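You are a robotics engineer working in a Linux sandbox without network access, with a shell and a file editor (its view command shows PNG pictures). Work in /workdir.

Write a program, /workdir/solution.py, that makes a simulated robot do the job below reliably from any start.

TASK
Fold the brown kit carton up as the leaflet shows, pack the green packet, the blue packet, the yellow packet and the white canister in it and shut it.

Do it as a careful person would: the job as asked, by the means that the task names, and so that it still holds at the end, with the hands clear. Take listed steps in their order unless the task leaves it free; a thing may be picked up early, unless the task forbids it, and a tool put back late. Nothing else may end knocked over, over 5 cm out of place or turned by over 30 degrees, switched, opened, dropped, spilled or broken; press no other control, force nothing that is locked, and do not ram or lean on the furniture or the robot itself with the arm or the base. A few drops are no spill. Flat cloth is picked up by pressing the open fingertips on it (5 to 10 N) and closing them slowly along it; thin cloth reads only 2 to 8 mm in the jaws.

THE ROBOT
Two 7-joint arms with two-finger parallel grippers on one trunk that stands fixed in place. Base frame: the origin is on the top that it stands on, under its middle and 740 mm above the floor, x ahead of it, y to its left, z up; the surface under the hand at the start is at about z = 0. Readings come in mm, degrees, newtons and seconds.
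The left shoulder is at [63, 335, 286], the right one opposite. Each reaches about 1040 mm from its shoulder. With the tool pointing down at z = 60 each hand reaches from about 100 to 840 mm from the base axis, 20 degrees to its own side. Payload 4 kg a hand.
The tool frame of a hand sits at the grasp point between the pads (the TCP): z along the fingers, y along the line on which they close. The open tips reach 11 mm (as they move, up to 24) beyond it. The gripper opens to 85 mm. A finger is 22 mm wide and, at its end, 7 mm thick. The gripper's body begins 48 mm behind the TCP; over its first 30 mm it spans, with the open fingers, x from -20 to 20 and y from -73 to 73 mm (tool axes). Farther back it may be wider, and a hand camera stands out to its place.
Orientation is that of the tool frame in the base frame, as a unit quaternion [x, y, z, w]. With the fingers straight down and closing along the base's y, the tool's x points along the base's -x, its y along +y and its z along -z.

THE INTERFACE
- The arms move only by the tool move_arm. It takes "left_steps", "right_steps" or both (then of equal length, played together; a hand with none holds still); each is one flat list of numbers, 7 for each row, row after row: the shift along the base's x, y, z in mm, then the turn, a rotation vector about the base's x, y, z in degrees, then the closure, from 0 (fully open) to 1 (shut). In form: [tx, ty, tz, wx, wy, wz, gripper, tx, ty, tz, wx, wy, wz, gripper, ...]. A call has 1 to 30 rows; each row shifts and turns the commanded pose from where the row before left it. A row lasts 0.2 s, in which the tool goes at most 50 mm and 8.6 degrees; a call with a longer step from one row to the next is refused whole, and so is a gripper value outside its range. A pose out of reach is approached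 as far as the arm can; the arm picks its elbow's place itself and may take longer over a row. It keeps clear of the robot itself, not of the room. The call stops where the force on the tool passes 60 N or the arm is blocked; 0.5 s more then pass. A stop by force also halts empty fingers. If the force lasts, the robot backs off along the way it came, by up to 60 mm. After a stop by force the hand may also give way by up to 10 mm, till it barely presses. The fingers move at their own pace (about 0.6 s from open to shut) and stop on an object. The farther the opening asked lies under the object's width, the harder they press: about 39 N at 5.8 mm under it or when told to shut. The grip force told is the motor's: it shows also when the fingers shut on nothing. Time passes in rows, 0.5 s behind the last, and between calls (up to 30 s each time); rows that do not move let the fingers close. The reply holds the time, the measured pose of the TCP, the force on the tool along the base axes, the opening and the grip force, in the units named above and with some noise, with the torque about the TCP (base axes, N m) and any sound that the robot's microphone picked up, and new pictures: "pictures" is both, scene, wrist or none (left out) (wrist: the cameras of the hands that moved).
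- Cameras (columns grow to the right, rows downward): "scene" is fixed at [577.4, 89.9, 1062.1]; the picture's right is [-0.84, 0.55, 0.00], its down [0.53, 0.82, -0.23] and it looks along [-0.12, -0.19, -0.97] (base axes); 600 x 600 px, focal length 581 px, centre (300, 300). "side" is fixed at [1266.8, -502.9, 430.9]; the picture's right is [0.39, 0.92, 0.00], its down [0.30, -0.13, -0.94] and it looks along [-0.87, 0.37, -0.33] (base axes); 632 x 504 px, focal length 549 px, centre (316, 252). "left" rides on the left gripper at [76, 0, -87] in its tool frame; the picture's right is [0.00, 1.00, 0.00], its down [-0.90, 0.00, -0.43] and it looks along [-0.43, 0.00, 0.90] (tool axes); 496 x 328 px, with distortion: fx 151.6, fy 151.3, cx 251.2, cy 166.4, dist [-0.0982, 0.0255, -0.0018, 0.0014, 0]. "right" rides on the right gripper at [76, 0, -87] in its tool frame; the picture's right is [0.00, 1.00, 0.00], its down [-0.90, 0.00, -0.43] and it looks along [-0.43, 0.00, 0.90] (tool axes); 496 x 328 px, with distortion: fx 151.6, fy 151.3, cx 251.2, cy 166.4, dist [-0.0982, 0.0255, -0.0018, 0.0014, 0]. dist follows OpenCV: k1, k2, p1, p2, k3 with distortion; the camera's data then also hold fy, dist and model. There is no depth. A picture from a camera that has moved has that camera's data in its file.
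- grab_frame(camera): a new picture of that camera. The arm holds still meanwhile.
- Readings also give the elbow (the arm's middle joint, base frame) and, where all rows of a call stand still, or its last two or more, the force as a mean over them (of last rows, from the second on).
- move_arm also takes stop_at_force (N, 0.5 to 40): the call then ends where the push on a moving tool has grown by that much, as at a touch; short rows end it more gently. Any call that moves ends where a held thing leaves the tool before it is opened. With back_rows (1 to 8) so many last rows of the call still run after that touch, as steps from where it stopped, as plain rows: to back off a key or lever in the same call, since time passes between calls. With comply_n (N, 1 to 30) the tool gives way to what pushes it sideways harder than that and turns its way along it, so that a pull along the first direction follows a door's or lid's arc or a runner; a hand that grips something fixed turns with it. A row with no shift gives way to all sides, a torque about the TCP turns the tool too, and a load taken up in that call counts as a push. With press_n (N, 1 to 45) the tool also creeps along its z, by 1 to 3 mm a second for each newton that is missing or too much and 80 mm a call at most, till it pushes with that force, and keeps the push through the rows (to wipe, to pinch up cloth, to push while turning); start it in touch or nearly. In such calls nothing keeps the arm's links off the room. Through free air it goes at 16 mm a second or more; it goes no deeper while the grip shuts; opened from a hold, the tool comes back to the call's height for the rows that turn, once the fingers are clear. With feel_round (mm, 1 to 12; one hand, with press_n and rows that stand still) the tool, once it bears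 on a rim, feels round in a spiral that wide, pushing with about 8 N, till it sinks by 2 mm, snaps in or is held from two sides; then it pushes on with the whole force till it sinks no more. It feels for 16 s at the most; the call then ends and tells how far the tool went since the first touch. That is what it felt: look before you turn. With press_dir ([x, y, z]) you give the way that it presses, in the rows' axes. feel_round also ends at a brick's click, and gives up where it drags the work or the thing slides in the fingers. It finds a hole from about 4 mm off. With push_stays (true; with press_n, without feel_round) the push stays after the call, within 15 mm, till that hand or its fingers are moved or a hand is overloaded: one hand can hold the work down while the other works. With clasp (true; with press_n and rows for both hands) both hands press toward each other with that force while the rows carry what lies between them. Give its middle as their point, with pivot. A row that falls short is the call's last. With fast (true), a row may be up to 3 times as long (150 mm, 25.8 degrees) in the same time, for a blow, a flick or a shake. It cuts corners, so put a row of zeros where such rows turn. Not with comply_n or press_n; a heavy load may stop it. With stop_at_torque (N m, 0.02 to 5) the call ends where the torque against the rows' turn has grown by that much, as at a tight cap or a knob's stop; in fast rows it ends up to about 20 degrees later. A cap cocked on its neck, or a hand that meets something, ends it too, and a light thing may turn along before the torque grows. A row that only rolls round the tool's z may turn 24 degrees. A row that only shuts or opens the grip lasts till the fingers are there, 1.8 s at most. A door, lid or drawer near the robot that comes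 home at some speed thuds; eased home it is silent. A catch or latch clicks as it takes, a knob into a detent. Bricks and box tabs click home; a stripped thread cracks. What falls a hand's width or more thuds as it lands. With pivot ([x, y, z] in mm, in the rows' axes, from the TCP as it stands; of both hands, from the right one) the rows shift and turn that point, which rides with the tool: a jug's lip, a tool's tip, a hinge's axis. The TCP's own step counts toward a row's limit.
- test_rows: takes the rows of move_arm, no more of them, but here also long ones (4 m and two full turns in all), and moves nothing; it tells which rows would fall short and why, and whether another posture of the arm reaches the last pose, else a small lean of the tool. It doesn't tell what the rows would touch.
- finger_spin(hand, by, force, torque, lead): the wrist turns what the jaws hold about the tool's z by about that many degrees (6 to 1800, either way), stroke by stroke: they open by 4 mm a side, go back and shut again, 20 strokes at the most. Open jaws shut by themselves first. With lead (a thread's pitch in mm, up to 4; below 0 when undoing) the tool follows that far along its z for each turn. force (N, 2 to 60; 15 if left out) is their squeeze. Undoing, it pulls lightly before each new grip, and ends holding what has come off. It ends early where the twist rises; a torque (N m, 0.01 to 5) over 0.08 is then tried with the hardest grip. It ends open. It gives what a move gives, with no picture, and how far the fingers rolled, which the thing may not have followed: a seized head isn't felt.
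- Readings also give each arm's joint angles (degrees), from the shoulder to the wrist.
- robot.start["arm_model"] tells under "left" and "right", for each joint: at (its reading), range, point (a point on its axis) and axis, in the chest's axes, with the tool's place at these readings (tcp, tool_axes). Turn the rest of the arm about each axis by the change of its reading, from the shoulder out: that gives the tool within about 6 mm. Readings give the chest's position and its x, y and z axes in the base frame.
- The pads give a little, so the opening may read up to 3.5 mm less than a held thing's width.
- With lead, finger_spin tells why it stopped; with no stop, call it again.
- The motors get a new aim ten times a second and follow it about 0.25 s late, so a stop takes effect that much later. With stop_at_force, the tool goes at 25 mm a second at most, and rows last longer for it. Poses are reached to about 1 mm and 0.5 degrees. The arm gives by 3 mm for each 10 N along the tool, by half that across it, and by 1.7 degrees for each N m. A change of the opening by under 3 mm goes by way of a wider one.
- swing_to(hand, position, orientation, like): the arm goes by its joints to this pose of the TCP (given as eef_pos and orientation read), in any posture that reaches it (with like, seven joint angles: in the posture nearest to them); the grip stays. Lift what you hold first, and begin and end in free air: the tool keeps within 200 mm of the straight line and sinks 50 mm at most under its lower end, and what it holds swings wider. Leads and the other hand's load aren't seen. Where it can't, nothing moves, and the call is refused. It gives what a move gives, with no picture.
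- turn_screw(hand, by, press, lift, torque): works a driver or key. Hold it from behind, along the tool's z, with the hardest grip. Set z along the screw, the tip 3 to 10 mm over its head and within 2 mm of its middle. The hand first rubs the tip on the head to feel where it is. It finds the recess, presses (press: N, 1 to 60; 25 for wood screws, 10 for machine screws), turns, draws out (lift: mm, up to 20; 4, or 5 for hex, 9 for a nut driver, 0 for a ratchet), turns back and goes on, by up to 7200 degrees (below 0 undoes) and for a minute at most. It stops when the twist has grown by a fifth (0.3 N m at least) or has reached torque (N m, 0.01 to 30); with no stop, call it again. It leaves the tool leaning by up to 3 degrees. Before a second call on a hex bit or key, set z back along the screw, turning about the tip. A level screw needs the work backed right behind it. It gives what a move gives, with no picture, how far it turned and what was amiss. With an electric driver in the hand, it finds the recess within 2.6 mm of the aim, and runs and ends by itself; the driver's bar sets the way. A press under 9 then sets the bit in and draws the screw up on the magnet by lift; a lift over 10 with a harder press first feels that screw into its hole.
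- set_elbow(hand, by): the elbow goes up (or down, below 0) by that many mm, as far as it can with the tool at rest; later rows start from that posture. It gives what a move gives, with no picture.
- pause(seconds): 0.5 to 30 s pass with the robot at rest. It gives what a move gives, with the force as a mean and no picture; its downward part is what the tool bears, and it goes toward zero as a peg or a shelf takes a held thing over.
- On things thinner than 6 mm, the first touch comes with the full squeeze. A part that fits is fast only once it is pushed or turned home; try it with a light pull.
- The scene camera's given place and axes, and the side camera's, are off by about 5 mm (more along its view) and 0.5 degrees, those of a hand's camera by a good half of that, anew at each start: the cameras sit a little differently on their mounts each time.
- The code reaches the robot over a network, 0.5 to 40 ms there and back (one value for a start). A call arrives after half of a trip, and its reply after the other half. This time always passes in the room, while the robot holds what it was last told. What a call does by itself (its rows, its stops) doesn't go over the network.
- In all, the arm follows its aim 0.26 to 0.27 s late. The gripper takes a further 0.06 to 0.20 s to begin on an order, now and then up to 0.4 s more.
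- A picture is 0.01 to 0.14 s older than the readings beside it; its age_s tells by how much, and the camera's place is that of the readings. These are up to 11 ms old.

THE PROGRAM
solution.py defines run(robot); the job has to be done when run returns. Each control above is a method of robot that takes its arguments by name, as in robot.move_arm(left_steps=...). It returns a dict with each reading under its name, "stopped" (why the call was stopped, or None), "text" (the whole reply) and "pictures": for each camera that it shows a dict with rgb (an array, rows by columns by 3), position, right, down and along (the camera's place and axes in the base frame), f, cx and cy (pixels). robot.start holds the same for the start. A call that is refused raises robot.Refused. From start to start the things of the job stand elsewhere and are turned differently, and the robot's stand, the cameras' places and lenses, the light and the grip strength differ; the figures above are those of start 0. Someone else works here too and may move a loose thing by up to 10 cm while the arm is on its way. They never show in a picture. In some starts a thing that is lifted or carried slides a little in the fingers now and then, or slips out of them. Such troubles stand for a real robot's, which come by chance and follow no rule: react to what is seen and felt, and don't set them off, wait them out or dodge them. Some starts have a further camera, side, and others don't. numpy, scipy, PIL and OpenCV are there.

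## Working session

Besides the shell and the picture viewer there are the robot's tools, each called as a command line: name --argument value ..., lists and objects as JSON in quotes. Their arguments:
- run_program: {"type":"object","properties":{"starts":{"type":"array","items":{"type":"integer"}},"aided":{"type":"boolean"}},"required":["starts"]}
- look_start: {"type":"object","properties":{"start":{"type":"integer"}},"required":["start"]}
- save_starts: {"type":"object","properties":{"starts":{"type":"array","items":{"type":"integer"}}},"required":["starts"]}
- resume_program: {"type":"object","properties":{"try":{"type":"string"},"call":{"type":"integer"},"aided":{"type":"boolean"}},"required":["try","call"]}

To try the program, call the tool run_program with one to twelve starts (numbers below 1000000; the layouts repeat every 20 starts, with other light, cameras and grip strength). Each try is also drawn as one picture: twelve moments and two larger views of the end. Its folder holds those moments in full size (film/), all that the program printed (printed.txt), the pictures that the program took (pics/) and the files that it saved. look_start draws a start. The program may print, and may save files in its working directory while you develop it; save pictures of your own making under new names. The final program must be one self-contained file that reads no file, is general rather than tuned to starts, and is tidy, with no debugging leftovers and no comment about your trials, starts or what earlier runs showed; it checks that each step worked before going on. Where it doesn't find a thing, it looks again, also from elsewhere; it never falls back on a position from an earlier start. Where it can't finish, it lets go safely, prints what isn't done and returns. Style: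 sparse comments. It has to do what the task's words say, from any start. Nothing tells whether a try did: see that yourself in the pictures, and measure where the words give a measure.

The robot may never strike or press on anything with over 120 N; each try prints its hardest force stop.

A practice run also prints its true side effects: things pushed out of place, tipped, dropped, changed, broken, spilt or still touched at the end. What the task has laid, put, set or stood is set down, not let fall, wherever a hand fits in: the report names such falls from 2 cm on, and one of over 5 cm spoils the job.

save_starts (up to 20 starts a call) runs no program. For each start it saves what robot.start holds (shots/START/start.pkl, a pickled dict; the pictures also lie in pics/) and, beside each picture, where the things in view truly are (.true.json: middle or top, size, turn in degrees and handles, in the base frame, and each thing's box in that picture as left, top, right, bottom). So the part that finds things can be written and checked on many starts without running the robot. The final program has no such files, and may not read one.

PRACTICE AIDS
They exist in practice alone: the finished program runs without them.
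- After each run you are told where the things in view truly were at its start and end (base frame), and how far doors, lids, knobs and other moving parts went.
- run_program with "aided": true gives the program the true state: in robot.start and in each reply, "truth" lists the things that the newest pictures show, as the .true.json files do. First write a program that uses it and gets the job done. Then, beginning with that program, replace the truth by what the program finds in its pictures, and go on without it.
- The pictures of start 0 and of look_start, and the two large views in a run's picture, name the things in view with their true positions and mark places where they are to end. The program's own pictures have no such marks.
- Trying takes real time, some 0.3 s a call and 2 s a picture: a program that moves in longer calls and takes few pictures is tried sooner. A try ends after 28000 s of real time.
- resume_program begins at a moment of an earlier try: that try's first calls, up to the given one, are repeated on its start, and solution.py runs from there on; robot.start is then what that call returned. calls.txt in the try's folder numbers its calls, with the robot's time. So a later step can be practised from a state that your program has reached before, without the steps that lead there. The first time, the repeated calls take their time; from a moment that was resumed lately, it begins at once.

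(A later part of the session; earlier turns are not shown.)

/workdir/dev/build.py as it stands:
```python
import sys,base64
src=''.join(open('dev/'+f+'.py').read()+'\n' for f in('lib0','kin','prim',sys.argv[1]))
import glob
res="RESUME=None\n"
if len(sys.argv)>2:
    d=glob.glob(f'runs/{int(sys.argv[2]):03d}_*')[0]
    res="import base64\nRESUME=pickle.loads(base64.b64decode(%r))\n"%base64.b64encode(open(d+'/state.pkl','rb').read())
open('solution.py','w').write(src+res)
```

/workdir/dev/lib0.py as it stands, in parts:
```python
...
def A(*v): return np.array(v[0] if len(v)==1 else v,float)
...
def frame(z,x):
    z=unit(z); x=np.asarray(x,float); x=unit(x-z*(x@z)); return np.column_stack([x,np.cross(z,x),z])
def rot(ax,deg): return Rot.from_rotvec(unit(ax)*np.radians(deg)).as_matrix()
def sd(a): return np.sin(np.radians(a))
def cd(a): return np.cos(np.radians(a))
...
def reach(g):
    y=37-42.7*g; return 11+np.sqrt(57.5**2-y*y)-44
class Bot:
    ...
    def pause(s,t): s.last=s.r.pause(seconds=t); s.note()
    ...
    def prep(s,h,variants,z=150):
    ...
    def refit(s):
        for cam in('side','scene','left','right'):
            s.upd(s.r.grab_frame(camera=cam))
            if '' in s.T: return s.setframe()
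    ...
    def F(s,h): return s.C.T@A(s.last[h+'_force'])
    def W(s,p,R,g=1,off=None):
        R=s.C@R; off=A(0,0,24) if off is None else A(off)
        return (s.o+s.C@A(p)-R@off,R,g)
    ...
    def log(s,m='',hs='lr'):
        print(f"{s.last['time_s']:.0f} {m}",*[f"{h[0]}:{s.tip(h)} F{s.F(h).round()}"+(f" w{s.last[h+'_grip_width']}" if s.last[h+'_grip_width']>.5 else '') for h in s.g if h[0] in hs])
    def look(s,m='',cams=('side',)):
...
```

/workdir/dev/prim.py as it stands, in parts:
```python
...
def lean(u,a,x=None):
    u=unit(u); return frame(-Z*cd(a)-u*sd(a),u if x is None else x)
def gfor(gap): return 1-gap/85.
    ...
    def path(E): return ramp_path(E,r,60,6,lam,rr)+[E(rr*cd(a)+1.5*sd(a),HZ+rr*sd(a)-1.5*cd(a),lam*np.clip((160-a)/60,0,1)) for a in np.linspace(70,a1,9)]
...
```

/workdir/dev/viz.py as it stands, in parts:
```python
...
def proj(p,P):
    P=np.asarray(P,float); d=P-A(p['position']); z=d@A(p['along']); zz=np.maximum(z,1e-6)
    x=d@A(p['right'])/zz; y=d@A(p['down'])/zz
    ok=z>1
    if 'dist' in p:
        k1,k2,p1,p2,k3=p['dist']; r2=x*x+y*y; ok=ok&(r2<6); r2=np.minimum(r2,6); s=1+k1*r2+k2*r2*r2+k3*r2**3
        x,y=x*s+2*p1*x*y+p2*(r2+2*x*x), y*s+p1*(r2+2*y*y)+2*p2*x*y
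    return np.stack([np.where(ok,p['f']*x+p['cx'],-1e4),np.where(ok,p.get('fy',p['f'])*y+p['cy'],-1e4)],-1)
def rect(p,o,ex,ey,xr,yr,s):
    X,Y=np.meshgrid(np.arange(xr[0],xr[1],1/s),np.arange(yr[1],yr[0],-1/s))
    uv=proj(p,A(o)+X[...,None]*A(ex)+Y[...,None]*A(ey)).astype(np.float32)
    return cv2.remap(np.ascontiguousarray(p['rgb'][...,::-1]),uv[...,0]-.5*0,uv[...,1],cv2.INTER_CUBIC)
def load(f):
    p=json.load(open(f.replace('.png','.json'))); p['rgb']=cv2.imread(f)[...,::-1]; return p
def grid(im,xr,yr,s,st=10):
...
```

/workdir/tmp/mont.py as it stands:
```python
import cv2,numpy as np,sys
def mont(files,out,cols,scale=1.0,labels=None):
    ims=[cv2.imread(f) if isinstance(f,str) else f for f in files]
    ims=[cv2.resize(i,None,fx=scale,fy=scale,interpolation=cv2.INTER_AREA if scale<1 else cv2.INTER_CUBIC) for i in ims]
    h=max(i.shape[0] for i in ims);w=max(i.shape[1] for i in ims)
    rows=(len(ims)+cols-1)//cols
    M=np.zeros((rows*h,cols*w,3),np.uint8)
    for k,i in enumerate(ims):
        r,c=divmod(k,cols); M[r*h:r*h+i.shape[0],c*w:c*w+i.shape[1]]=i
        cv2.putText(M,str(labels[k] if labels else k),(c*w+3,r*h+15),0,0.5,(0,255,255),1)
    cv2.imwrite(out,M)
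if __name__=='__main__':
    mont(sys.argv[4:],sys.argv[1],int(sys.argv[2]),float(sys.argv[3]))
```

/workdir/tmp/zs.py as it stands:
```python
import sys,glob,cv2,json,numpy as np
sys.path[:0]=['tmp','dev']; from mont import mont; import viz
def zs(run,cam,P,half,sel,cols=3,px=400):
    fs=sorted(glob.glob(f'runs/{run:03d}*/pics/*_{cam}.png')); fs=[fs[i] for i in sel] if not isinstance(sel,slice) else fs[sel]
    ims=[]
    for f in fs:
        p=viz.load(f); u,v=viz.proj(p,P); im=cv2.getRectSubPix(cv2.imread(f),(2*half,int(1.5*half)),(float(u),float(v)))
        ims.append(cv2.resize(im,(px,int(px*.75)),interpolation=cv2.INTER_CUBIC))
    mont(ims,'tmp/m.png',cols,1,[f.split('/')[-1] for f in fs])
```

resume_program --try "039_start18" --call 264 --aided true

```text
start 18: the program ran to its end; ended at 604 s after 46 calls; force stops 0; side effects: kit carton lid is still touched; picture: runs/040_start18/film.png
truly, at the start (base frame, mm): brown kit carton middle [407.0, -48.0, 2.0], turned 129.0 degrees; green packet middle [557.0, -217.0, 9.0], turned 176.0 degrees; brown kit carton inside top [405.0, -49.0, 3.0], turned 129.0 degrees; blue packet middle [603.0, -136.0, 9.0], turned -126.0 degrees; yellow packet middle [189.0, 29.0, 9.0], turned -33.0 degrees; white canister middle [191.0, 183.0, 9.0], turned 89.0 degrees; brown kit carton left back ear middle [405.0, -198.0, 2.0], turned to 0.0 degrees (shut 90.0, open 0.0); brown kit carton left side middle [480.0, -138.0, 2.0], turned to 0.0 degrees (shut 90.0, open 0.0); brown kit carton left lid wing middle [325.0, -249.0, 2.0], turned to 0.0 degrees (shut 90.0, open 0.0); brown kit carton right front ear middle [410.0, 104.0, 2.0], turned to -0.0 degrees (shut 90.0, open 0.0); brown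 kit carton left front ear middle [555.0, -77.0, 2.0], turned to -0.0 degrees (shut 90.0, open 0.0); brown kit carton back wall middle [332.0, -108.0, 2.0], turned to -0.0 degrees (shut 90.0, open 0.0); brown kit carton inner wall middle [525.0, 48.0, 2.0], turned to -0.0 degrees (shut 90.0, open 0.0); brown kit carton wall top middle [503.0, 30.0, 2.0], turned to -0.0 degrees (shut 90.0, open 0.0); brown kit carton front wall middle [482.0, 13.0, 2.0], turned to -0.0 degrees (shut 90.0, open 0.0); brown kit carton right side middle [334.0, 43.0, 2.0], turned to 0.0 degrees (shut 90.0, open 0.0)
truly, at the end (base frame, mm): brown kit carton middle [295.0, 111.0, 2.0], turned -135.0 degrees; green packet middle [294.0, 69.0, 12.0], turned -45.0 degrees; blue packet middle [335.0, 117.0, 12.0], turned 135.0 degrees; yellow packet middle [259.0, 108.0, 12.0], turned 135.0 degrees; brown kit carton lid flap middle [272.0, 133.0, 105.0], turned to 101.6 degrees (shut 90.0, open 0.0); brown kit carton lid middle [316.0, 89.0, 86.0], turned to 72.2 degrees (shut 90.0, open 0.0); brown kit carton wall top middle [246.0, 160.0, 51.0], turned to 81.4 degrees (shut 90.0, open 0.0); brown kit carton right lid wing middle [240.0, 16.0, 88.0], turned to -1.8 degrees (shut 90.0, open 0.0); brown kit carton left lid wing middle [390.0, 165.0, 89.0], turned to -2.5 degrees (shut 90.0, open 0.0); brown kit carton front wall middle [244.0, 162.0, 26.0], turned to 89.5 degrees (shut 90.0, open 0.0); brown kit carton left side middle [360.0, 176.0, 26.0], turned to 89.1 degrees (shut 90.0, open 0.0); brown kit carton back wall middle [350.0, 55.0, 25.0], turned to 73.2 degrees (shut 90.0, open 0.0); brown kit carton left back ear middle [389.0, 107.0, 26.0], turned to 88.7 degrees (shut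 90.0, open 0.0)
truly, parts that move: brown kit carton left back ear turns from 90 (shut) to 0 (open) degrees: 0 at the start, 0 to 88.9 on the way, 88.7 at the end; brown kit carton left side turns from 90 (shut) to 0 (open) degrees: 0 at the start, 0 to 89.1 on the way, 89.1 at the end; brown kit carton left lid wing turns from 90 (shut) to 0 (open) degrees: 0 at the start, -18.8 to 103.2 on the way, -2.5 at the end; brown kit carton right front ear turns from 90 (shut) to 0 (open) degrees: -0 at the start, -0 to -0 on the way, -0 at the end; brown kit carton left front ear turns from 90 (shut) to 0 (open) degrees: -0 at the start, -0 to -0 on the way, -0 at the end; brown kit carton back wall turns from 90 (shut) to 0 (open) degrees: -0 at the start, -0.2 to 90.9 on the way, 73.2 at the end; brown kit carton inner wall turns from 90 (shut) to 0 (open) degrees: -0 at the start, -0 to 101 on the way, 97.7 at the end; brown kit carton wall top turns from 90 (shut) to 0 (open) degrees: -0 at the start, -0 to 81.4 on the way, 81.4 at the end
resumed 519.8 519.9
524.9 swing left 1 margin 4 [ 42.   4.   0. 131.   0.  45. -87.] 
  ! ['heard: click, click']
LOOK  [0. 0. 4.] -135.0 2 bw=38 fw=90 iw=100 ls=89 lid=6 lf=102 rbe=87 rlw=89 rs=89 wt=80
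LOOK rel [0. 0. 2.] -135.0 0 bw=9 lbe=88 lid=-2 rlw=55
547.9 swing left 1 margin 15 [   4.   16.    0.  123.  -22.   60. -111.] 
LOOK  [ 1. -1.  3.] -135.0 1 bw=81 iw=98 llw=52 lid=10
561 30 r:[-26.9  19.4 144.8] F[-0. -0.  1.]
LOOK  [ 1. -1.  2.] -135.0 1 bw=90 lid=28 rbe=90
562 40 r:[-10.1  20.9 134.4] F[-2. -1.  1.]
LOOK  [ 1. -1.  2.] -135.0 1 lid=38
563 50 r:[  3.3  20.  122.3] F[-1.  1.  2.]
LOOK  [ 1. -1.  2.] -135.0 1 llw=48 lid=48 rlw=48
565 60 r:[ 13.5  19.2 107.9] F[-3.  1.  2.]
LOOK  [ 1. -1.  2.] -135.0 0 llw=31 lid=57 rlw=31
566 70 r:[22.6 19.1 89.1] F[-0. -2.  2.]
LOOK  [ 1. -1.  2.] -135.0 0 llw=16 lid=68 rlw=16
568 80 r:[27.8 19.7 71.1] F[-0. -1.  3.]
LOOK  [ 1. -1.  2.] -135.0 0 llw=2 lid=79 rlw=2
569 92 r:[29.6 20.1 54.1] F[ 1.  1. 10.]
LOOK  [ 1. -1.  1.] -135.0 0 llw=-18 lid=89 rlw=-18
LOOK up [ 1. -1.  2.] -135.0 0 llw=-3 lid=72 rlw=-2
LOOK end [ 1. -1.  2.] -135.0 0 bw=73 rbe=88
```

```bash
cd /workdir && ls runs/034_start18/pics/*.png | xargs -n1 basename | tr '\n' ' '; python3 - <<'E'
import sys,glob,cv2,numpy as np; sys.path[:0]=['tmp','dev']
from zs import zs
import viz
from mont import mont
zs(34,'side',(310,95,50),70,[-9,-7,-5,-3,-2,-1],3,440)
E
```

```text
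348_side.png 353_side.png 355_side.png 357_side.png 359_side.png 361_side.png 363_side.png 365_side.png 367_side.png 369_side.png 372_side.png 375_side.png 376_scene.png 377_right.png 
```

View /workdir/tmp/m.png

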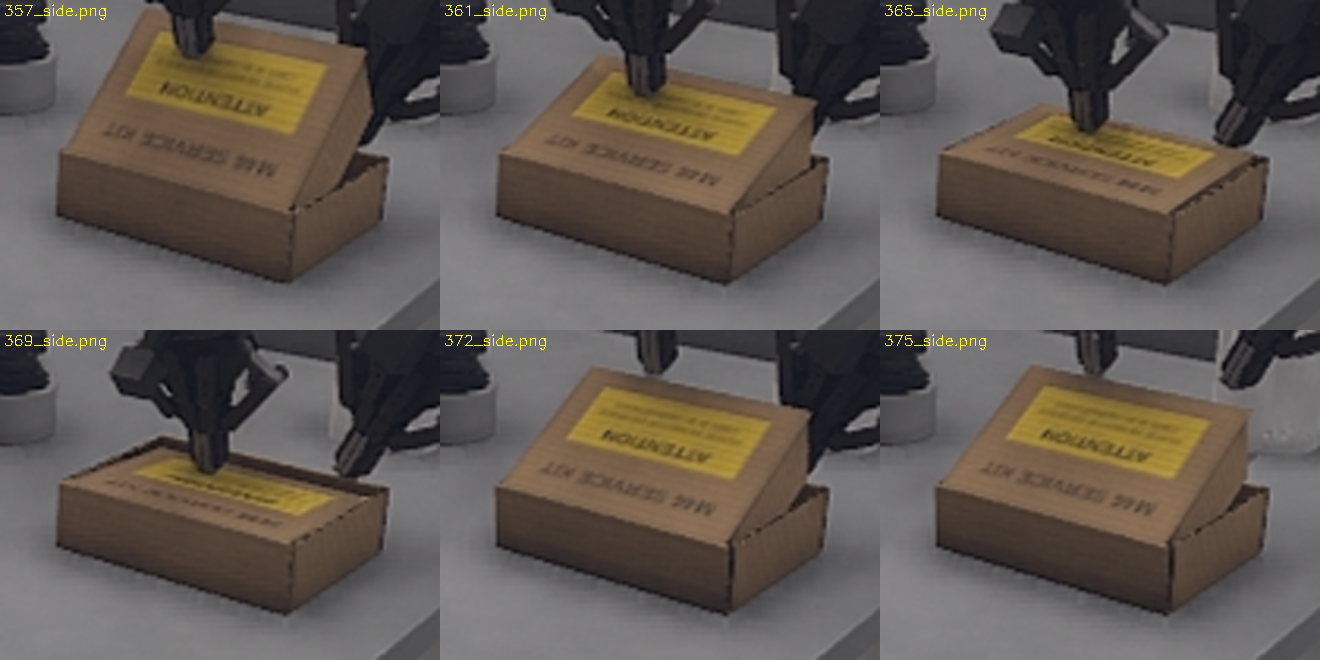

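```bash
cd /workdir && cat > dev/e14.py <<'E'
def run(robot):
    b=Bot(robot); b.refit(); y=-45
    def E(d,z,lam=0,y=-10): return b.W(A(-71.5-d,y,z),lean(-X,lam),G,[-11,0,24])
    def over(f,r=112,lam=25,y=-10): return E(-(r*sd(f)-1.5*cd(f)),50.7+r*cd(f)+1.5*sd(f),lam,y)
    b.run(right=[over(65,75,25,15)])
    def K(xB,z,gap,f):
        g=gfor(gap); return b.W(A(xB-gap/2,y,z+4),rot(X,22)@frame(-Z,Y*f),g,[0,0,reach(g)])
    p,R=b.cmd['left']; b.run(left=[(p+Z*17,R,1),(p+Z*17+b.C@A(30,0,0),R,1),(p+Z*110+b.C@A(30,0,0),R,1)])
    f=(1,-1)[b.prep('left',[[K(76,125,80,f),K(60,55,60,f)] for f in(-1,)])-1]
    b.run(left=[K(76,125,80,f)]*3+[K(76,105,80,f),K(75,92,80,f)],hold=2); b.log('over'); b.look()
    b.run(right=[over(50,75,25,15),E(5,100,25),E(14,60,20,y),E(12,38,5,y),E(4,38,5,y),E(1,38,5,y)],step=20,hold=2); b.log('back'); b.look()
    for k in(((71,86,74),(66,81,68)),((60,78,62),(55,76,57)),((56,73,58),(58,70,60)),((62,66,60),),((68,62,60),(72,57,60)),((74,54,60),(74,52,60))):
        b.run(left=[K(*a,f) for a in k],hold=2); b.log(k[-1]); b.look()
    b.pause(10)
    b.run(left=[K(74,120,60,f)],step=15); b.look('up'); b.run(right=[E(15,35,5,y),E(15,120,5,y)]); b.look('free'); b.pause(20); b.look('end',('side','scene'))
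E
python3 dev/build.py e14 37
```

```text
(no output)
```

resume_program --try "037_start18" --call 293 --aided true

```text
start 18: the program ran to its end; ended at 619 s after 31 calls; force stops 0; side effects: kit carton lid is still touched; picture: runs/041_start18/film.png
truly, at the start (base frame, mm): brown kit carton middle [407.0, -48.0, 2.0], turned 129.0 degrees; green packet middle [557.0, -217.0, 9.0], turned 176.0 degrees; brown kit carton inside top [405.0, -49.0, 3.0], turned 129.0 degrees; blue packet middle [603.0, -136.0, 9.0], turned -126.0 degrees; yellow packet middle [189.0, 29.0, 9.0], turned -33.0 degrees; white canister middle [191.0, 183.0, 9.0], turned 89.0 degrees; brown kit carton left back ear middle [405.0, -198.0, 2.0], turned to 0.0 degrees (shut 90.0, open 0.0); brown kit carton left side middle [480.0, -138.0, 2.0], turned to 0.0 degrees (shut 90.0, open 0.0); brown kit carton left lid wing middle [325.0, -249.0, 2.0], turned to 0.0 degrees (shut 90.0, open 0.0); brown kit carton right front ear middle [410.0, 104.0, 2.0], turned to -0.0 degrees (shut 90.0, open 0.0); brown kit carton left front ear middle [555.0, -77.0, 2.0], turned to -0.0 degrees (shut 90.0, open 0.0); brown kit carton back wall middle [332.0, -108.0, 2.0], turned to -0.0 degrees (shut 90.0, open 0.0); brown kit carton inner wall middle [525.0, 48.0, 2.0], turned to -0.0 degrees (shut 90.0, open 0.0); brown kit carton wall top middle [503.0, 30.0, 2.0], turned to -0.0 degrees (shut 90.0, open 0.0); brown kit carton front wall middle [482.0, 13.0, 2.0], turned to -0.0 degrees (shut 90.0, open 0.0); brown kit carton right side middle [334.0, 43.0, 2.0], turned to 0.0 degrees (shut 90.0, open 0.0)
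truly, at the end (base frame, mm): brown kit carton middle [292.0, 112.0, 2.0], turned -136.0 degrees; green packet middle [291.0, 71.0, 12.0], turned -46.0 degrees; brown kit carton inside top [293.0, 111.0, 3.0], turned -136.0 degrees; yellow packet middle [257.0, 110.0, 12.0], turned 135.0 degrees; white canister middle [297.0, 154.0, 12.0], turned 135.0 degrees; brown kit carton lid flap middle [260.0, 146.0, 127.0], turned to 53.2 degrees (shut 90.0, open 0.0); brown kit carton left lid wing middle [364.0, 165.0, 79.0], turned to 87.6 degrees (shut 90.0, open 0.0); brown kit carton lid middle [310.0, 94.0, 91.0], turned to 59.0 degrees (shut 90.0, open 0.0); brown kit carton wall top middle [245.0, 162.0, 50.0], turned to 94.8 degrees (shut 90.0, open 0.0); brown kit carton left back ear middle [386.0, 107.0, 26.0], turned to 89.1 degrees (shut 90.0, open 0.0); brown kit carton left side middle [358.0, 176.0, 26.0], turned to 89.7 degrees (shut 90.0, open 0.0); brown kit carton back wall middle [344.0, 59.0, 26.0], turned to 82.9 degrees (shut 90.0, open 0.0); brown kit carton inner wall middle [247.0, 159.0, 26.0], turned to 84.3 degrees (shut 90.0, open 0.0); brown kit carton front wall middle [242.0, 164.0, 26.0], turned to 89.4 degrees (shut 90.0, open 0.0); brown kit carton right side middle [226.0, 49.0, 26.0], turned to 89.7 degrees (shut 90.0, open 0.0)
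truly, parts that move: brown kit carton left back ear turns from 90 (shut) to 0 (open) degrees: 0 at the start, 0 to 90.9 on the way, 89.1 at the end; brown kit carton left side turns from 90 (shut) to 0 (open) degrees: 0 at the start, 0 to 89.7 on the way, 89.7 at the end; brown kit carton left lid wing turns from 90 (shut) to 0 (open) degrees: 0 at the start, 0 to 87.7 on the way, 87.6 at the end; brown kit carton right front ear turns from 90 (shut) to 0 (open) degrees: -0 at the start, -0 to -0 on the way, -0 at the end; brown kit carton left front ear turns from 90 (shut) to 0 (open) degrees: -0 at the start, -0 to -0 on the way, -0 at the end; brown kit carton back wall turns from 90 (shut) to 0 (open) degrees: -0 at the start, -0 to 90.6 on the way, 82.9 at the end; brown kit carton inner wall turns from 90 (shut) to 0 (open) degrees: -0 at the start, -0 to 97.4 on the way, 84.3 at the end; brown kit carton wall top turns from 90 (shut) to 0 (open) degrees: -0 at the start, -0 to 94.9 on the way, 94.8 at the end
resumed 559.6 559.6
568 over l:[ 33.8 -40.8  86.8] F[ 0. -1.  1.] w80.7 r:[-15.4  14.8  79.1] F[-0. -0.  0.]
LOOK  [0. 0. 2.] -137.0 0 bw=90 fw=90 iw=97 llw=87 ls=89 lid=65 lf=55 rlw=87 rs=89 wt=82
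572 back l:[ 33.7 -40.9  87. ] F[0. 0. 1.] w80.7 r:[-84.  -45.1  35.4] F[-1.  0.  1.]
LOOK  [0. 0. 2.] -137.0 0 lbe=90
573 (66, 81, 68) l:[ 32.  -42.7  78.1] F[2. 0. 2.] w68.6 r:[-85.3 -45.1  35.6] F[-2.  0.  0.]
LOOK  [0. 0. 2.] -137.0 0 bw=89 lid=69 lf=74
574 (55, 76, 57) l:[ 26.3 -43.8  77.1] F[ 4. -1.  4.] w57.6 r:[-86.7 -45.2  35.2] F[-3. -0. -0.]
LOOK  [0. 0. 2.] -137.0 0 bw=86 lid=73 lf=96
576 (58, 70, 60) l:[ 27.1 -43.6  72.5] F[ 1. -0. 10.] w61.5 r:[-86.9 -45.1  35.1] F[-5.  1. -0.]
LOOK  [0. 0. 2.] -137.0 0 lid=76 lf=89
578 (62, 66, 60) l:[ 27.4 -43.6  71.6] F[-1.  2. 19.] w62.4 r:[-86.6 -45.2  35.1] F[-4.  1.  0.]
LOOK  [0. 0. 2.] -137.0 0 
  STOP stopped in row 3 (left hand): the held thing left the tool; 
  STOP stopped in row 3 (left hand): the held thing left the tool; 
582 (72, 57, 60) l:[ 31.4 -43.7  69.2] F[-9.  6. 36.] w65.7 r:[-84.4 -44.8  36.3] F[-0.  1. -1.]
LOOK  [ 2. -1.  1.] -136.0 0 bw=90 iw=92 lid=71 lf=92 wt=87
583 (74, 52, 60) l:[ 31.4 -43.5  67.6] F[-10.   6.  44.] w67.1 r:[-84.4 -44.8  36.3] F[ 2.  1. -1.]
LOOK  [ 2. -1.  1.] -136.0 0 iw=88 wt=91
  STOP stopped in row 4 (left hand): the held thing left the tool; 
LOOK up [6. 2. 2.] -136.0 0 bw=83 iw=84 lid=59 lf=53 wt=95
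LOOK free [6. 2. 2.] -136.0 0 
LOOK end [6. 2. 2.] -136.0 0
```

```bash
cd /workdir && python3 - <<'E'
s=open('dev/e14.py').read()
s=s.replace("K(76,125,80,f)]*3+[K(76,105,80,f),K(75,92,80,f)]","K(76,125,70,f)]*3+[K(76,105,70,f),K(75,92,70,f)]")
i=s.index("    for k in(((71"); j=s.index("    b.pause(10)")
s=s[:i]+'''    for k in(((69,85),(62,79)),((55,75),(50,73)),((49,70),(50,67)),((52,64),),((57,62),(64,60)),((70,57),(72,54)),((72,52),)):
        b.run(left=[K(*a,70,f) for a in k],hold=2); b.log(k[-1]); b.look(); assert b.F('left')[2]<20
'''+s[j:].replace("K(74,120,60,f)","K(72,120,70,f)")
open('dev/e14.py','w').write(s)
E
python3 dev/build.py e14 37
```

```text
(no output)
```

resume_program --try "037_start18" --call 293 --aided true

```text
start 18: the program ran to its end; ended at 617 s after 31 calls; force stops 0; side effects: none; picture: runs/042_start18/film.png
truly, at the start (base frame, mm): brown kit carton middle [407.0, -48.0, 2.0], turned 129.0 degrees; green packet middle [557.0, -217.0, 9.0], turned 176.0 degrees; brown kit carton inside top [405.0, -49.0, 3.0], turned 129.0 degrees; blue packet middle [603.0, -136.0, 9.0], turned -126.0 degrees; yellow packet middle [189.0, 29.0, 9.0], turned -33.0 degrees; white canister middle [191.0, 183.0, 9.0], turned 89.0 degrees; brown kit carton left back ear middle [405.0, -198.0, 2.0], turned to 0.0 degrees (shut 90.0, open 0.0); brown kit carton left side middle [480.0, -138.0, 2.0], turned to 0.0 degrees (shut 90.0, open 0.0); brown kit carton left lid wing middle [325.0, -249.0, 2.0], turned to 0.0 degrees (shut 90.0, open 0.0); brown kit carton right front ear middle [410.0, 104.0, 2.0], turned to -0.0 degrees (shut 90.0, open 0.0); brown kit carton left front ear middle [555.0, -77.0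, 2.0], turned to -0.0 degrees (shut 90.0, open 0.0); brown kit carton back wall middle [332.0, -108.0, 2.0], turned to -0.0 degrees (shut 90.0, open 0.0); brown kit carton inner wall middle [525.0, 48.0, 2.0], turned to -0.0 degrees (shut 90.0, open 0.0); brown kit carton wall top middle [503.0, 30.0, 2.0], turned to -0.0 degrees (shut 90.0, open 0.0); brown kit carton front wall middle [482.0, 13.0, 2.0], turned to -0.0 degrees (shut 90.0, open 0.0); brown kit carton right side middle [334.0, 43.0, 2.0], turned to 0.0 degrees (shut 90.0, open 0.0)
truly, at the end (base frame, mm): brown kit carton middle [290.0, 115.0, 2.0], turned -135.0 degrees; green packet middle [290.0, 73.0, 12.0], turned -44.0 degrees; brown kit carton inside top [291.0, 114.0, 3.0], turned -135.0 degrees; yellow packet middle [254.0, 110.0, 12.0], turned 136.0 degrees; white canister middle [293.0, 156.0, 12.0], turned 136.0 degrees; brown kit carton lid middle [295.0, 110.0, 51.0], turned to 91.8 degrees (shut 90.0, open 0.0); brown kit carton wall top middle [241.0, 163.0, 51.0], turned to 81.7 degrees (shut 90.0, open 0.0); brown kit carton left lid wing middle [354.0, 175.0, 33.0], turned to 87.7 degrees (shut 90.0, open 0.0); brown kit carton left side middle [355.0, 180.0, 26.0], turned to 89.1 degrees (shut 90.0, open 0.0); brown kit carton lid flap middle [247.0, 157.0, 32.0], turned to 87.7 degrees (shut 90.0, open 0.0); brown kit carton left back ear middle [384.0, 113.0, 26.0], turned to 89.6 degrees (shut 90.0, open 0.0); brown kit carton inner wall middle [244.0, 160.0, 27.0], turned to 97.4 degrees (shut 90.0, open 0.0); brown kit carton back wall middle [342.0, 64.0, 26.0], turned to 87.4 degrees (shut 90.0, open 0.0); brown kit carton front wall middle [239.0, 165.0, 26.0], turned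 to 89.5 degrees (shut 90.0, open 0.0); brown kit carton right side middle [226.0, 49.0, 26.0], turned to 89.1 degrees (shut 90.0, open 0.0)
truly, parts that move: brown kit carton left back ear turns from 90 (shut) to 0 (open) degrees: 0 at the start, 0 to 90.1 on the way, 89.6 at the end; brown kit carton left side turns from 90 (shut) to 0 (open) degrees: 0 at the start, 0 to 89.1 on the way, 89.1 at the end; brown kit carton left lid wing turns from 90 (shut) to 0 (open) degrees: 0 at the start, 0 to 87.7 on the way, 87.7 at the end; brown kit carton right front ear turns from 90 (shut) to 0 (open) degrees: -0 at the start, -0 to -0 on the way, -0 at the end; brown kit carton left front ear turns from 90 (shut) to 0 (open) degrees: -0 at the start, -0 to -0 on the way, -0 at the end; brown kit carton back wall turns from 90 (shut) to 0 (open) degrees: -0 at the start, -0 to 90.5 on the way, 87.4 at the end; brown kit carton inner wall turns from 90 (shut) to 0 (open) degrees: -0 at the start, -0 to 97.4 on the way, 97.4 at the end; brown kit carton wall top turns from 90 (shut) to 0 (open) degrees: -0 at the start, -0 to 81.7 on the way, 81.7 at the end
resumed 559.6 559.6
568 over l:[ 38.7 -41.7  89.7] F[ 0. -0.  0.] w70.7 r:[-15.4  14.6  79.1] F[0. 0. 1.]
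LOOK  [0. 0. 2.] -137.0 0 bw=90 fw=90 iw=97 llw=87 ls=89 lid=64 lf=56 rlw=87 rs=89 wt=82
572 back l:[ 38.7 -41.9  89.7] F[0. 0. 1.] w70.7 r:[-84.1 -45.2  35.4] F[-1.  0.  1.]
LOOK  [0. 0. 2.] -137.0 0 lbe=90
573 (62, 79) l:[ 27.3 -42.6  76.5] F[1. 0. 1.] w71.1 r:[-86.2 -45.2  35.6] F[-2. -1. -0.]
LOOK  [0. 0. 2.] -137.0 0 bw=87 lid=70 lf=80
574 (50, 73) l:[ 17.5 -41.8  71.7] F[11. -2.  5.] w70.8 r:[-90.5 -44.3  33.8] F[-10.   1.   0.]
LOOK  [-4.  1.  2.] -137.0 0 bw=85 lid=74 lf=92
576 (50, 67) l:[ 17.2 -41.7  67.4] F[10.  0.  9.] w71.3 r:[-90.9 -44.   33.3] F[-10.   0.   0.]
LOOK  [-4.  1.  2.] -137.0 0 lid=76
578 (52, 64) l:[ 17.6 -41.8  63.4] F[ 5. -1.  5.] w72.1 r:[-88.8 -44.6  33.9] F[-7.  1.  1.]
LOOK  [-1. -0.  2.] -137.0 0 lid=78 lf=101
  STOP stopped in row 4 (left hand): the held thing left the tool; 
580 (64, 60) l:[ 28.8 -41.9  57.1] F[-3. -1.  3.] w69.9 r:[-83.7 -45.2  36.8] F[-0.  0. -0.]
LOOK  [4. 1. 2.] -136.0 0 lid=85 lf=92
582 (72, 54) l:[ 36.7 -41.6  51.7] F[-2.  0.  4.] w70.2 r:[-83.7 -45.2  36.8] F[ 0. -1. -0.]
LOOK  [8. 2. 2.] -135.0 0 bw=88 lid=90 lf=90
583 (72, 52) l:[ 37.1 -41.7  50. ] F[-1. -0.  3.] w70.1 r:[-83.8 -45.1  36.7] F[0. 0. 0.]
LOOK  [9. 1. 2.] -135.0 0 lid=91
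LOOK up [9. 1. 2.] -135.0 0 lf=88
LOOK free [9. 1. 2.] -135.0 0 
LOOK end [9. 1. 2.] -135.0 0
```

```bash
cd /workdir && cat tmp/mont.py && python3 - <<'E'
import sys,glob,cv2,numpy as np,pickle; sys.path[:0]=['tmp','dev']
import viz
from mont import mont
ims=[]
for k in range(20):
    s=pickle.load(open(f'shots/{k}/start.pkl','rb')); p=s['pictures']['scene']
    im=viz.rect(p,(0,0,0),(0,-1,0),(1,0,0),(-750,750),(-200,900),.24)
    for x in range(-200,901,100):
        for y in range(-700,701,100): cv2.circle(im,(int((750-y)*.24),int((900-x)*.24)),1 if x or y else 3,(255,0,0),-1)
    ims.append(im)
mont(ims,'tmp/m.png',5,1,[str(k) for k in range(20)])
print([k for k in range(20) if 'side' not in pickle.load(open(f'shots/{k}/start.pkl','rb'))['pictures']])
E
```

```text
import cv2,numpy as np,sys
def mont(files,out,cols,scale=1.0,labels=None):
    ims=[cv2.imread(f) if isinstance(f,str) else f for f in files]
    ims=[cv2.resize(i,None,fx=scale,fy=scale,interpolation=cv2.INTER_AREA if scale<1 else cv2.INTER_CUBIC) for i in ims]
    h=max(i.shape[0] for i in ims);w=max(i.shape[1] for i in ims)
    rows=(len(ims)+cols-1)//cols
    M=np.zeros((rows*h,cols*w,3),np.uint8)
    for k,i in enumerate(ims):
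        r,c=divmod(k,cols); M[r*h:r*h+i.shape[0],c*w:c*w+i.shape[1]]=i
        cv2.putText(M,str(labels[k] if labels else k),(c*w+3,r*h+15),0,0.5,(0,255,255),1)
    cv2.imwrite(out,M)
if __name__=='__main__':
    mont(sys.argv[4:],sys.argv[1],int(sys.argv[2]),float(sys.argv[3]))
[]
```

View /workdir/tmp/m.png

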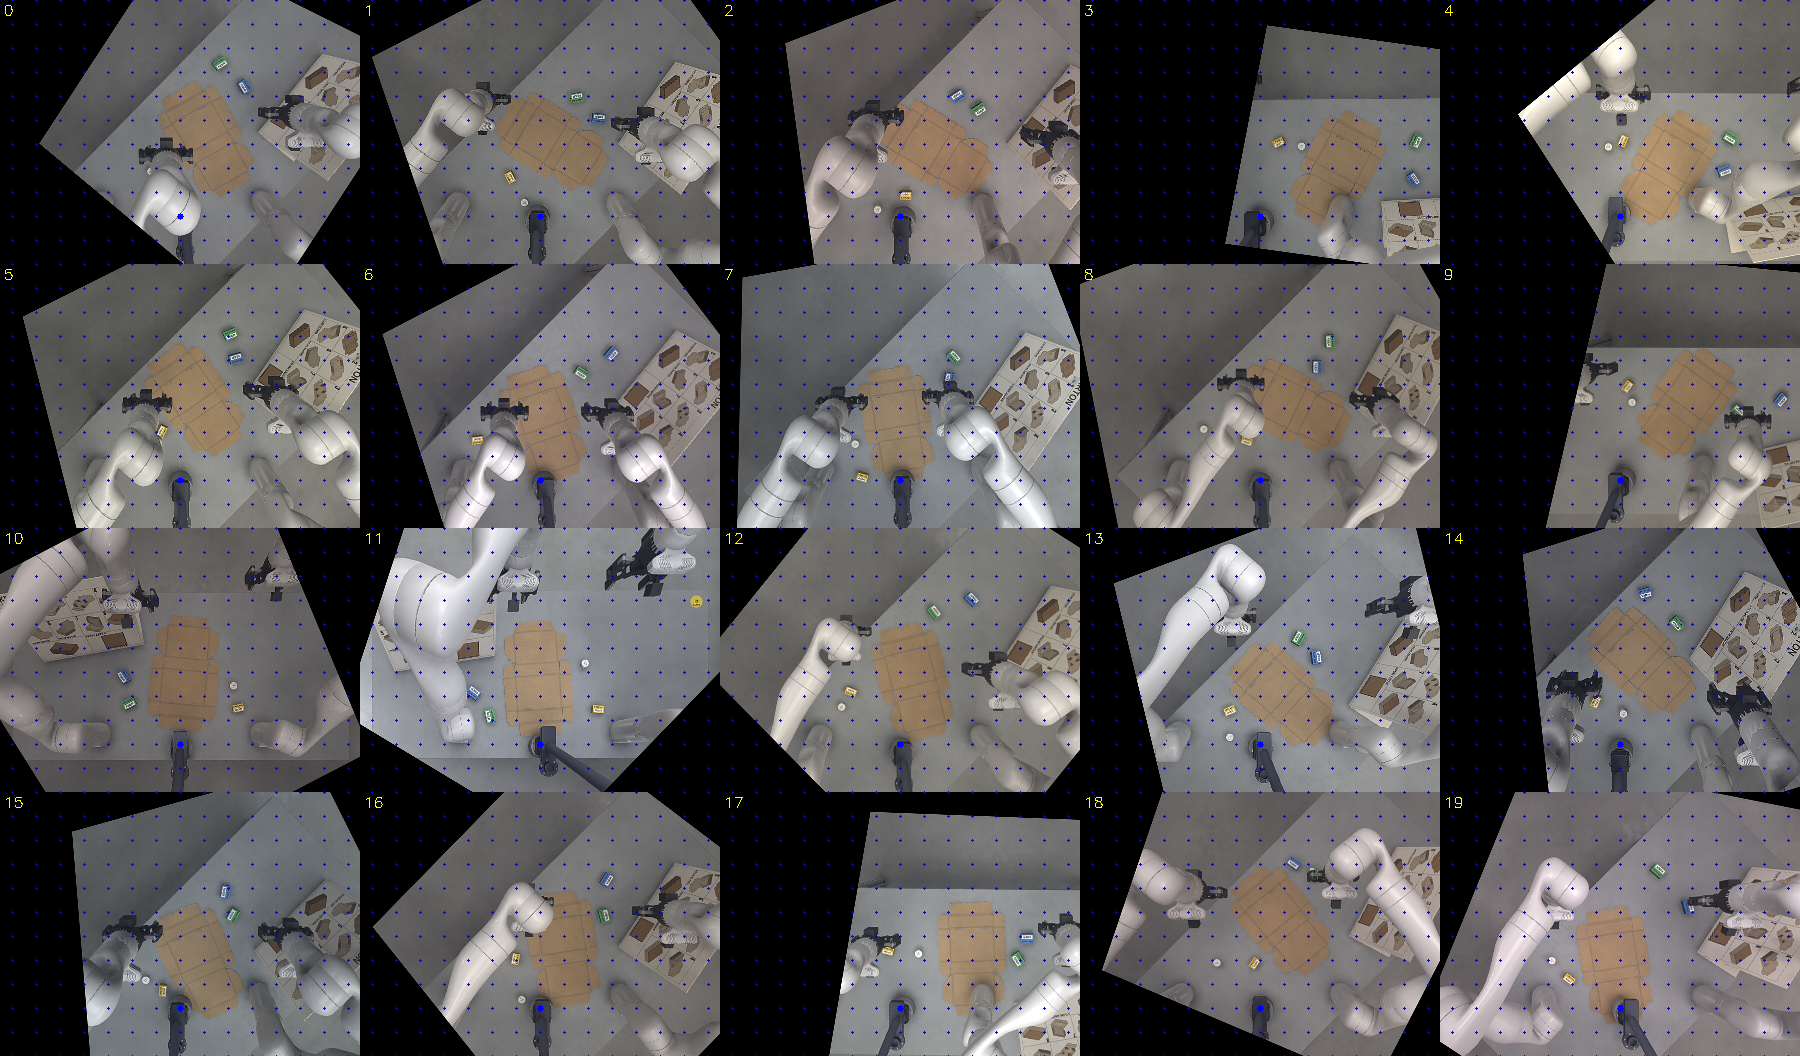

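```bash
cd /workdir && cat dev/e5.py; python3 - <<'E'
import sys,glob,cv2,json,numpy as np,pickle; sys.path[:0]=['tmp','dev']
import viz
s=pickle.load(open('shots/0/start.pkl','rb'))
m=s['arm_model']['right']
for k in m: print(k,m[k])
print(list(s['pictures']['left'].keys()))
f=sorted(glob.glob('shots/14/pics/*scene.true.json'))[0]
T=json.load(open(f)); T=T if isinstance(T,list) else T.get('things',T)
for t in T:
    if any(w in t['name'] for w in('leaflet','packet','canister','lid wing')): print(t)
acc=0
for k in(3,12,13,14,15,18,19,10,11,17):
    s=pickle.load(open(f'shots/{k}/start.pkl','rb')); p=s['pictures']['scene']
    T=json.load(open(glob.glob(f'shots/{k}/pics/*scene.true.json')[0])); T=T if isinstance(T,list) else T['things']
    c=[t for t in T if t['name']=='brown kit carton'][0]; a=np.radians(c['yaw']-90)
    im=viz.rect(p,(*c['centre'][:2],3),(np.cos(a),np.sin(a),0),(-np.sin(a),np.cos(a),0),(-310,200),(-160,160),3).astype(np.float32)
    f=np.clip((im[...,2]-im[...,0])/(im.sum(2)+1),0,.3)
    if k==3: ref=f
    W=np.eye(2,3,dtype=np.float32); _,W=cv2.findTransformECC(cv2.GaussianBlur(ref,(0,0),3),cv2.GaussianBlur(f,(0,0),3),W,cv2.MOTION_AFFINE)
    if k==3: Ws=[];ims=[]
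    Ws.append(W); ims.append(cv2.warpAffine(im,W,im.shape[1::-1],flags=cv2.INTER_LINEAR|cv2.WARP_INVERSE_MAP,borderMode=cv2.BORDER_REPLICATE))
im=np.median([i/i[400:560,800:1000].mean((0,1))*[90,130,170] for i in ims],0).astype(np.float32)
im=cv2.warpAffine(im,np.mean(Ws,0),im.shape[1::-1],borderMode=cv2.BORDER_REPLICATE)
np.save('tmp/blank.npy',im)
cv2.imwrite('tmp/m.png',viz.grid(np.clip(im,0,255).astype(np.uint8),(-310,200),(-160,160),3))
E
```

```text
def run(robot):
    b=Bot(robot); b.setframe()
    def trial(h,name,hinge,u,r,pre,z0,lamf=lambda z:0):
        b.look('',('scene',)); b.setframe()
        E=edge(b,hinge,u)
        b.run(**{h:[E(r+6,70),E(r+6,12),E(r+6,3),E(r+6,z0),E(r+6,z0),E(r,z0),E(r-pre,z0)]},hold=2)
        def rep():
            T={t['name'][17:]:t for t in b.r.grab_frame(camera='side')['truth']+b.r.grab_frame(camera=h)['truth']}
            th=T[name]['now']; p,R=b.pose(h); c=b.C.T@(p+R@A(FRONT)-b.o); F=b.F(h); zf=c[2]-HZ
            d=(r-zf*sd(th))/cd(th); hh=zf*cd(th)-d*sd(th)+1.5; lam=np.degrees(np.arcsin(-(b.C.T@R[:,2])@u))
            return f"{th:.0f}:h{hh:.1f},d{(c[:2]-hinge)@u[:2]-d:.1f},F{F@u:.0f}/{F[2]:.0f}"
        out=[rep()]
        for z in(2,5,9,13,None,17,21,25,29):
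            if z is None: b.pause(3)
            else: b.run(**{h:[E(np.sqrt(r*r-z*z)-pre,z,lamf(z))]},hold=2)
            out.append(rep())
        print(name,pre,z0,' '.join(out))
        b.run(**{h:[E(r+6,29),E(r+6,90)]})
    hp=hold_path(b,(0,-45),-Y)
    b.swing('left',[edge(b,(0,91.5),Y)(54,180),edge(b,(0,91.5),Y)(54,0)]+hold_path(b,(0,45),Y)[:2]); b.swing('right',[edge(b,(0,-91.5),-Y)(54,180)]+hp[:2])
    b.run(right=hp,hold=2)
    trial('left','right side',A(0,91.5),Y,49.2,7,-.5)
    b.run(left=hold_path(b,(0,45),Y),hold=2); b.run(right=hp[1::-1])
    trial('right','left side',A(0,-91.5),-Y,49.2,7,-1.5)
    b.run(right=hold_path(b,(-200,-20),-Y),hold=2); b.run(left=hold_path(b,(0,45),Y)[1::-1])
    trial('left','right lid wing',A(-200,87),Y,39.5,5,-.5)
    b.run(left=hold_path(b,(-200,20),Y),hold=2); b.run(right=hold_path(b,(-200,-20),-Y)[1::-1])
    trial('right','left lid wing',A(-200,-87),-Y,39.5,7,-.5,lambda z:-np.degrees(np.arcsin(z/39.5))*.5)
at [-38.98, 39.85, -82.35, 92.47, 39.79, 83.13, 133.22]
range [[-175.0, 175.0], [-126.0, 126.0], [-175.0, 175.0], [2.0, 145.0], [-175.0, 175.0], [-117.0, 117.0], [-175.0, 175.0]]
point [[60.0, -330.0, -128.3], [56.6, -334.2, 0.0], [157.4, -423.9, 161.6], [258.9, -505.0, 327.1], [397.6, -350.7, 306.5], [469.6, -274.0, 294.0], [469.7, -273.7, 126.6]]
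axis [[0.0, 0.0, 1.0], [0.6291, 0.7773, 0.0], [-0.4981, 0.4031, -0.7677], [-0.5078, 0.5821, 0.6351], [-0.6808, -0.7229, 0.1182], [-0.728, 0.6856, -0.0005], [-0.0013, -0.0007, 1.0]]
slides [False, False, False, False, False, False, False]
tcp [469.9, -273.6, -15.5]
tool_axes [[-1.0, 0.0011, -0.0013], [0.0011, 1.0, 0.0007], [0.0013, 0.0007, -1.0]]
['position', 'right', 'down', 'along', 'f', 'cx', 'cy', 'fy', 'dist', 'model', 'age_s', 'rgb']
{'name': 'green packet', 'centre': [517.0, -229.0, 9.0], 'size': [54.0, 38.0, 18.0], 'yaw': -139.0, 'tilt': 0, 'foot_top_z': [0.0, 18.0], 'box': [249, 297, 280, 333]}
{'name': 'blue packet', 'centre': [641.0, -100.0, 9.0], 'size': [54.0, 38.0, 18.0], 'yaw': -75.0, 'tilt': 0, 'foot_top_z': [0.0, 18.0], 'box': [296, 389, 329, 415]}
{'name': 'yellow packet', 'centre': [206.0, 100.0, 9.0], 'size': [45.0, 30.0, 18.0], 'yaw': -24.0, 'tilt': 0, 'foot_top_z': [0.0, 18.0], 'box': [464, 204, 492, 227]}
{'name': 'white canister', 'centre': [158.0, -12.0, 9.0], 'size': [30.0, 30.0, 18.0], 'yaw': -52.0, 'tilt': 0, 'foot_top_z': [0.0, 18.0], 'box': [418, 175, 435, 192]}
{'name': 'carton leaflet', 'centre': [500.0, -474.0, 133.0], 'size': [420.0, 193.0, 265.0], 'yaw': 147.0, 'tilt': 0, 'foot_top_z': [0.0, 265.0], 'box': [0, 127, 263, 379]}
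{'name': 'brown kit carton left lid wing', 'centre': [344.0, -257.0, 2.0], 'handles': [[346.0, -276.0, 2.0]], 'moves': 'turns', 'axis': [-0.69, -0.72, 0.0], 'pivot': [332.0, -243.0, 2.0], 'now': 0.0, 'shut_open': [90.0, 0.0], 'box': [260, 205, 303, 255]}
```

View /workdir/tmp/m.png

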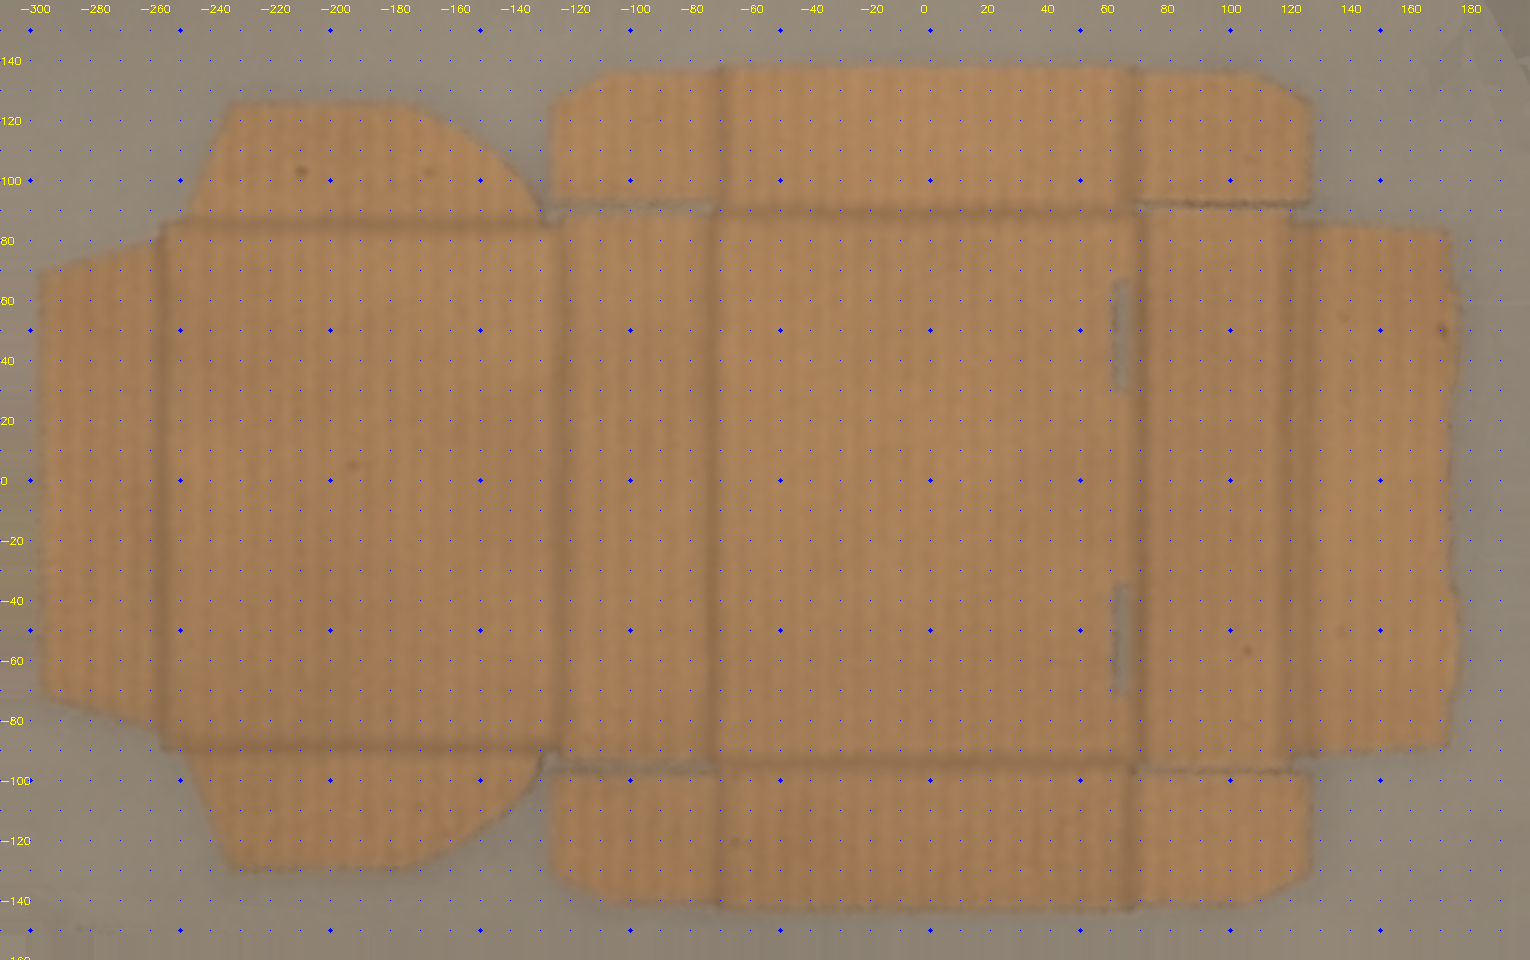

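```bash
cd /workdir && python3 - <<'E'
import sys,glob,cv2,json,numpy as np,pickle; sys.path[:0]=['tmp','dev']
import viz
from mont import mont
ims=[]
for k,cam in((14,'side'),(10,'side'),(3,'side'),(14,'scene'),(10,'scene'),(18,'right')):
    s=pickle.load(open(f'shots/{k}/start.pkl','rb')); p=s['pictures'][cam]
    T=json.load(open(glob.glob(f'shots/{k}/pics/*{cam}.true.json')[0])); T=T if isinstance(T,list) else T['things']
    im=np.ascontiguousarray(p['rgb'][...,::-1])
    for t in T:
        if 'leaflet' in t['name']:
            print(k,t['centre'],t['size'],t['yaw']); a=np.radians(t['yaw']); ex=np.array([np.cos(a),np.sin(a),0]); ey=np.array([-np.sin(a),np.cos(a),0]); c=np.array(t['centre'])*[1,1,0]
            for sx in(-1,1):
                for y,z,col in((-96,0,(0,0,255)),(96,0,(255,0,0)),(45,265,(0,255,0)),(96,265,(0,255,255))):
                    u=viz.proj(p,c+ex*210*sx+ey*y+[0,0,z]); cv2.circle(im,(int(u[0]),int(u[1])),3,col,-1)
    ims.append(im[:500,:600] if cam!='right' else im)
mont(ims,'tmp/m.png',3,.8)
E
```

```text
14 [500.0, -474.0, 133.0] [420.0, 193.0, 265.0] 147.0
10 [488.0, 373.0, 133.0] [420.0, 193.0, 265.0] -80.0
3 [-7.0, -706.0, 133.0] [420.0, 193.0, 265.0] 93.0
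14 [500.0, -474.0, 133.0] [420.0, 193.0, 265.0] 147.0
10 [488.0, 373.0, 133.0] [420.0, 193.0, 265.0] -80.0
```

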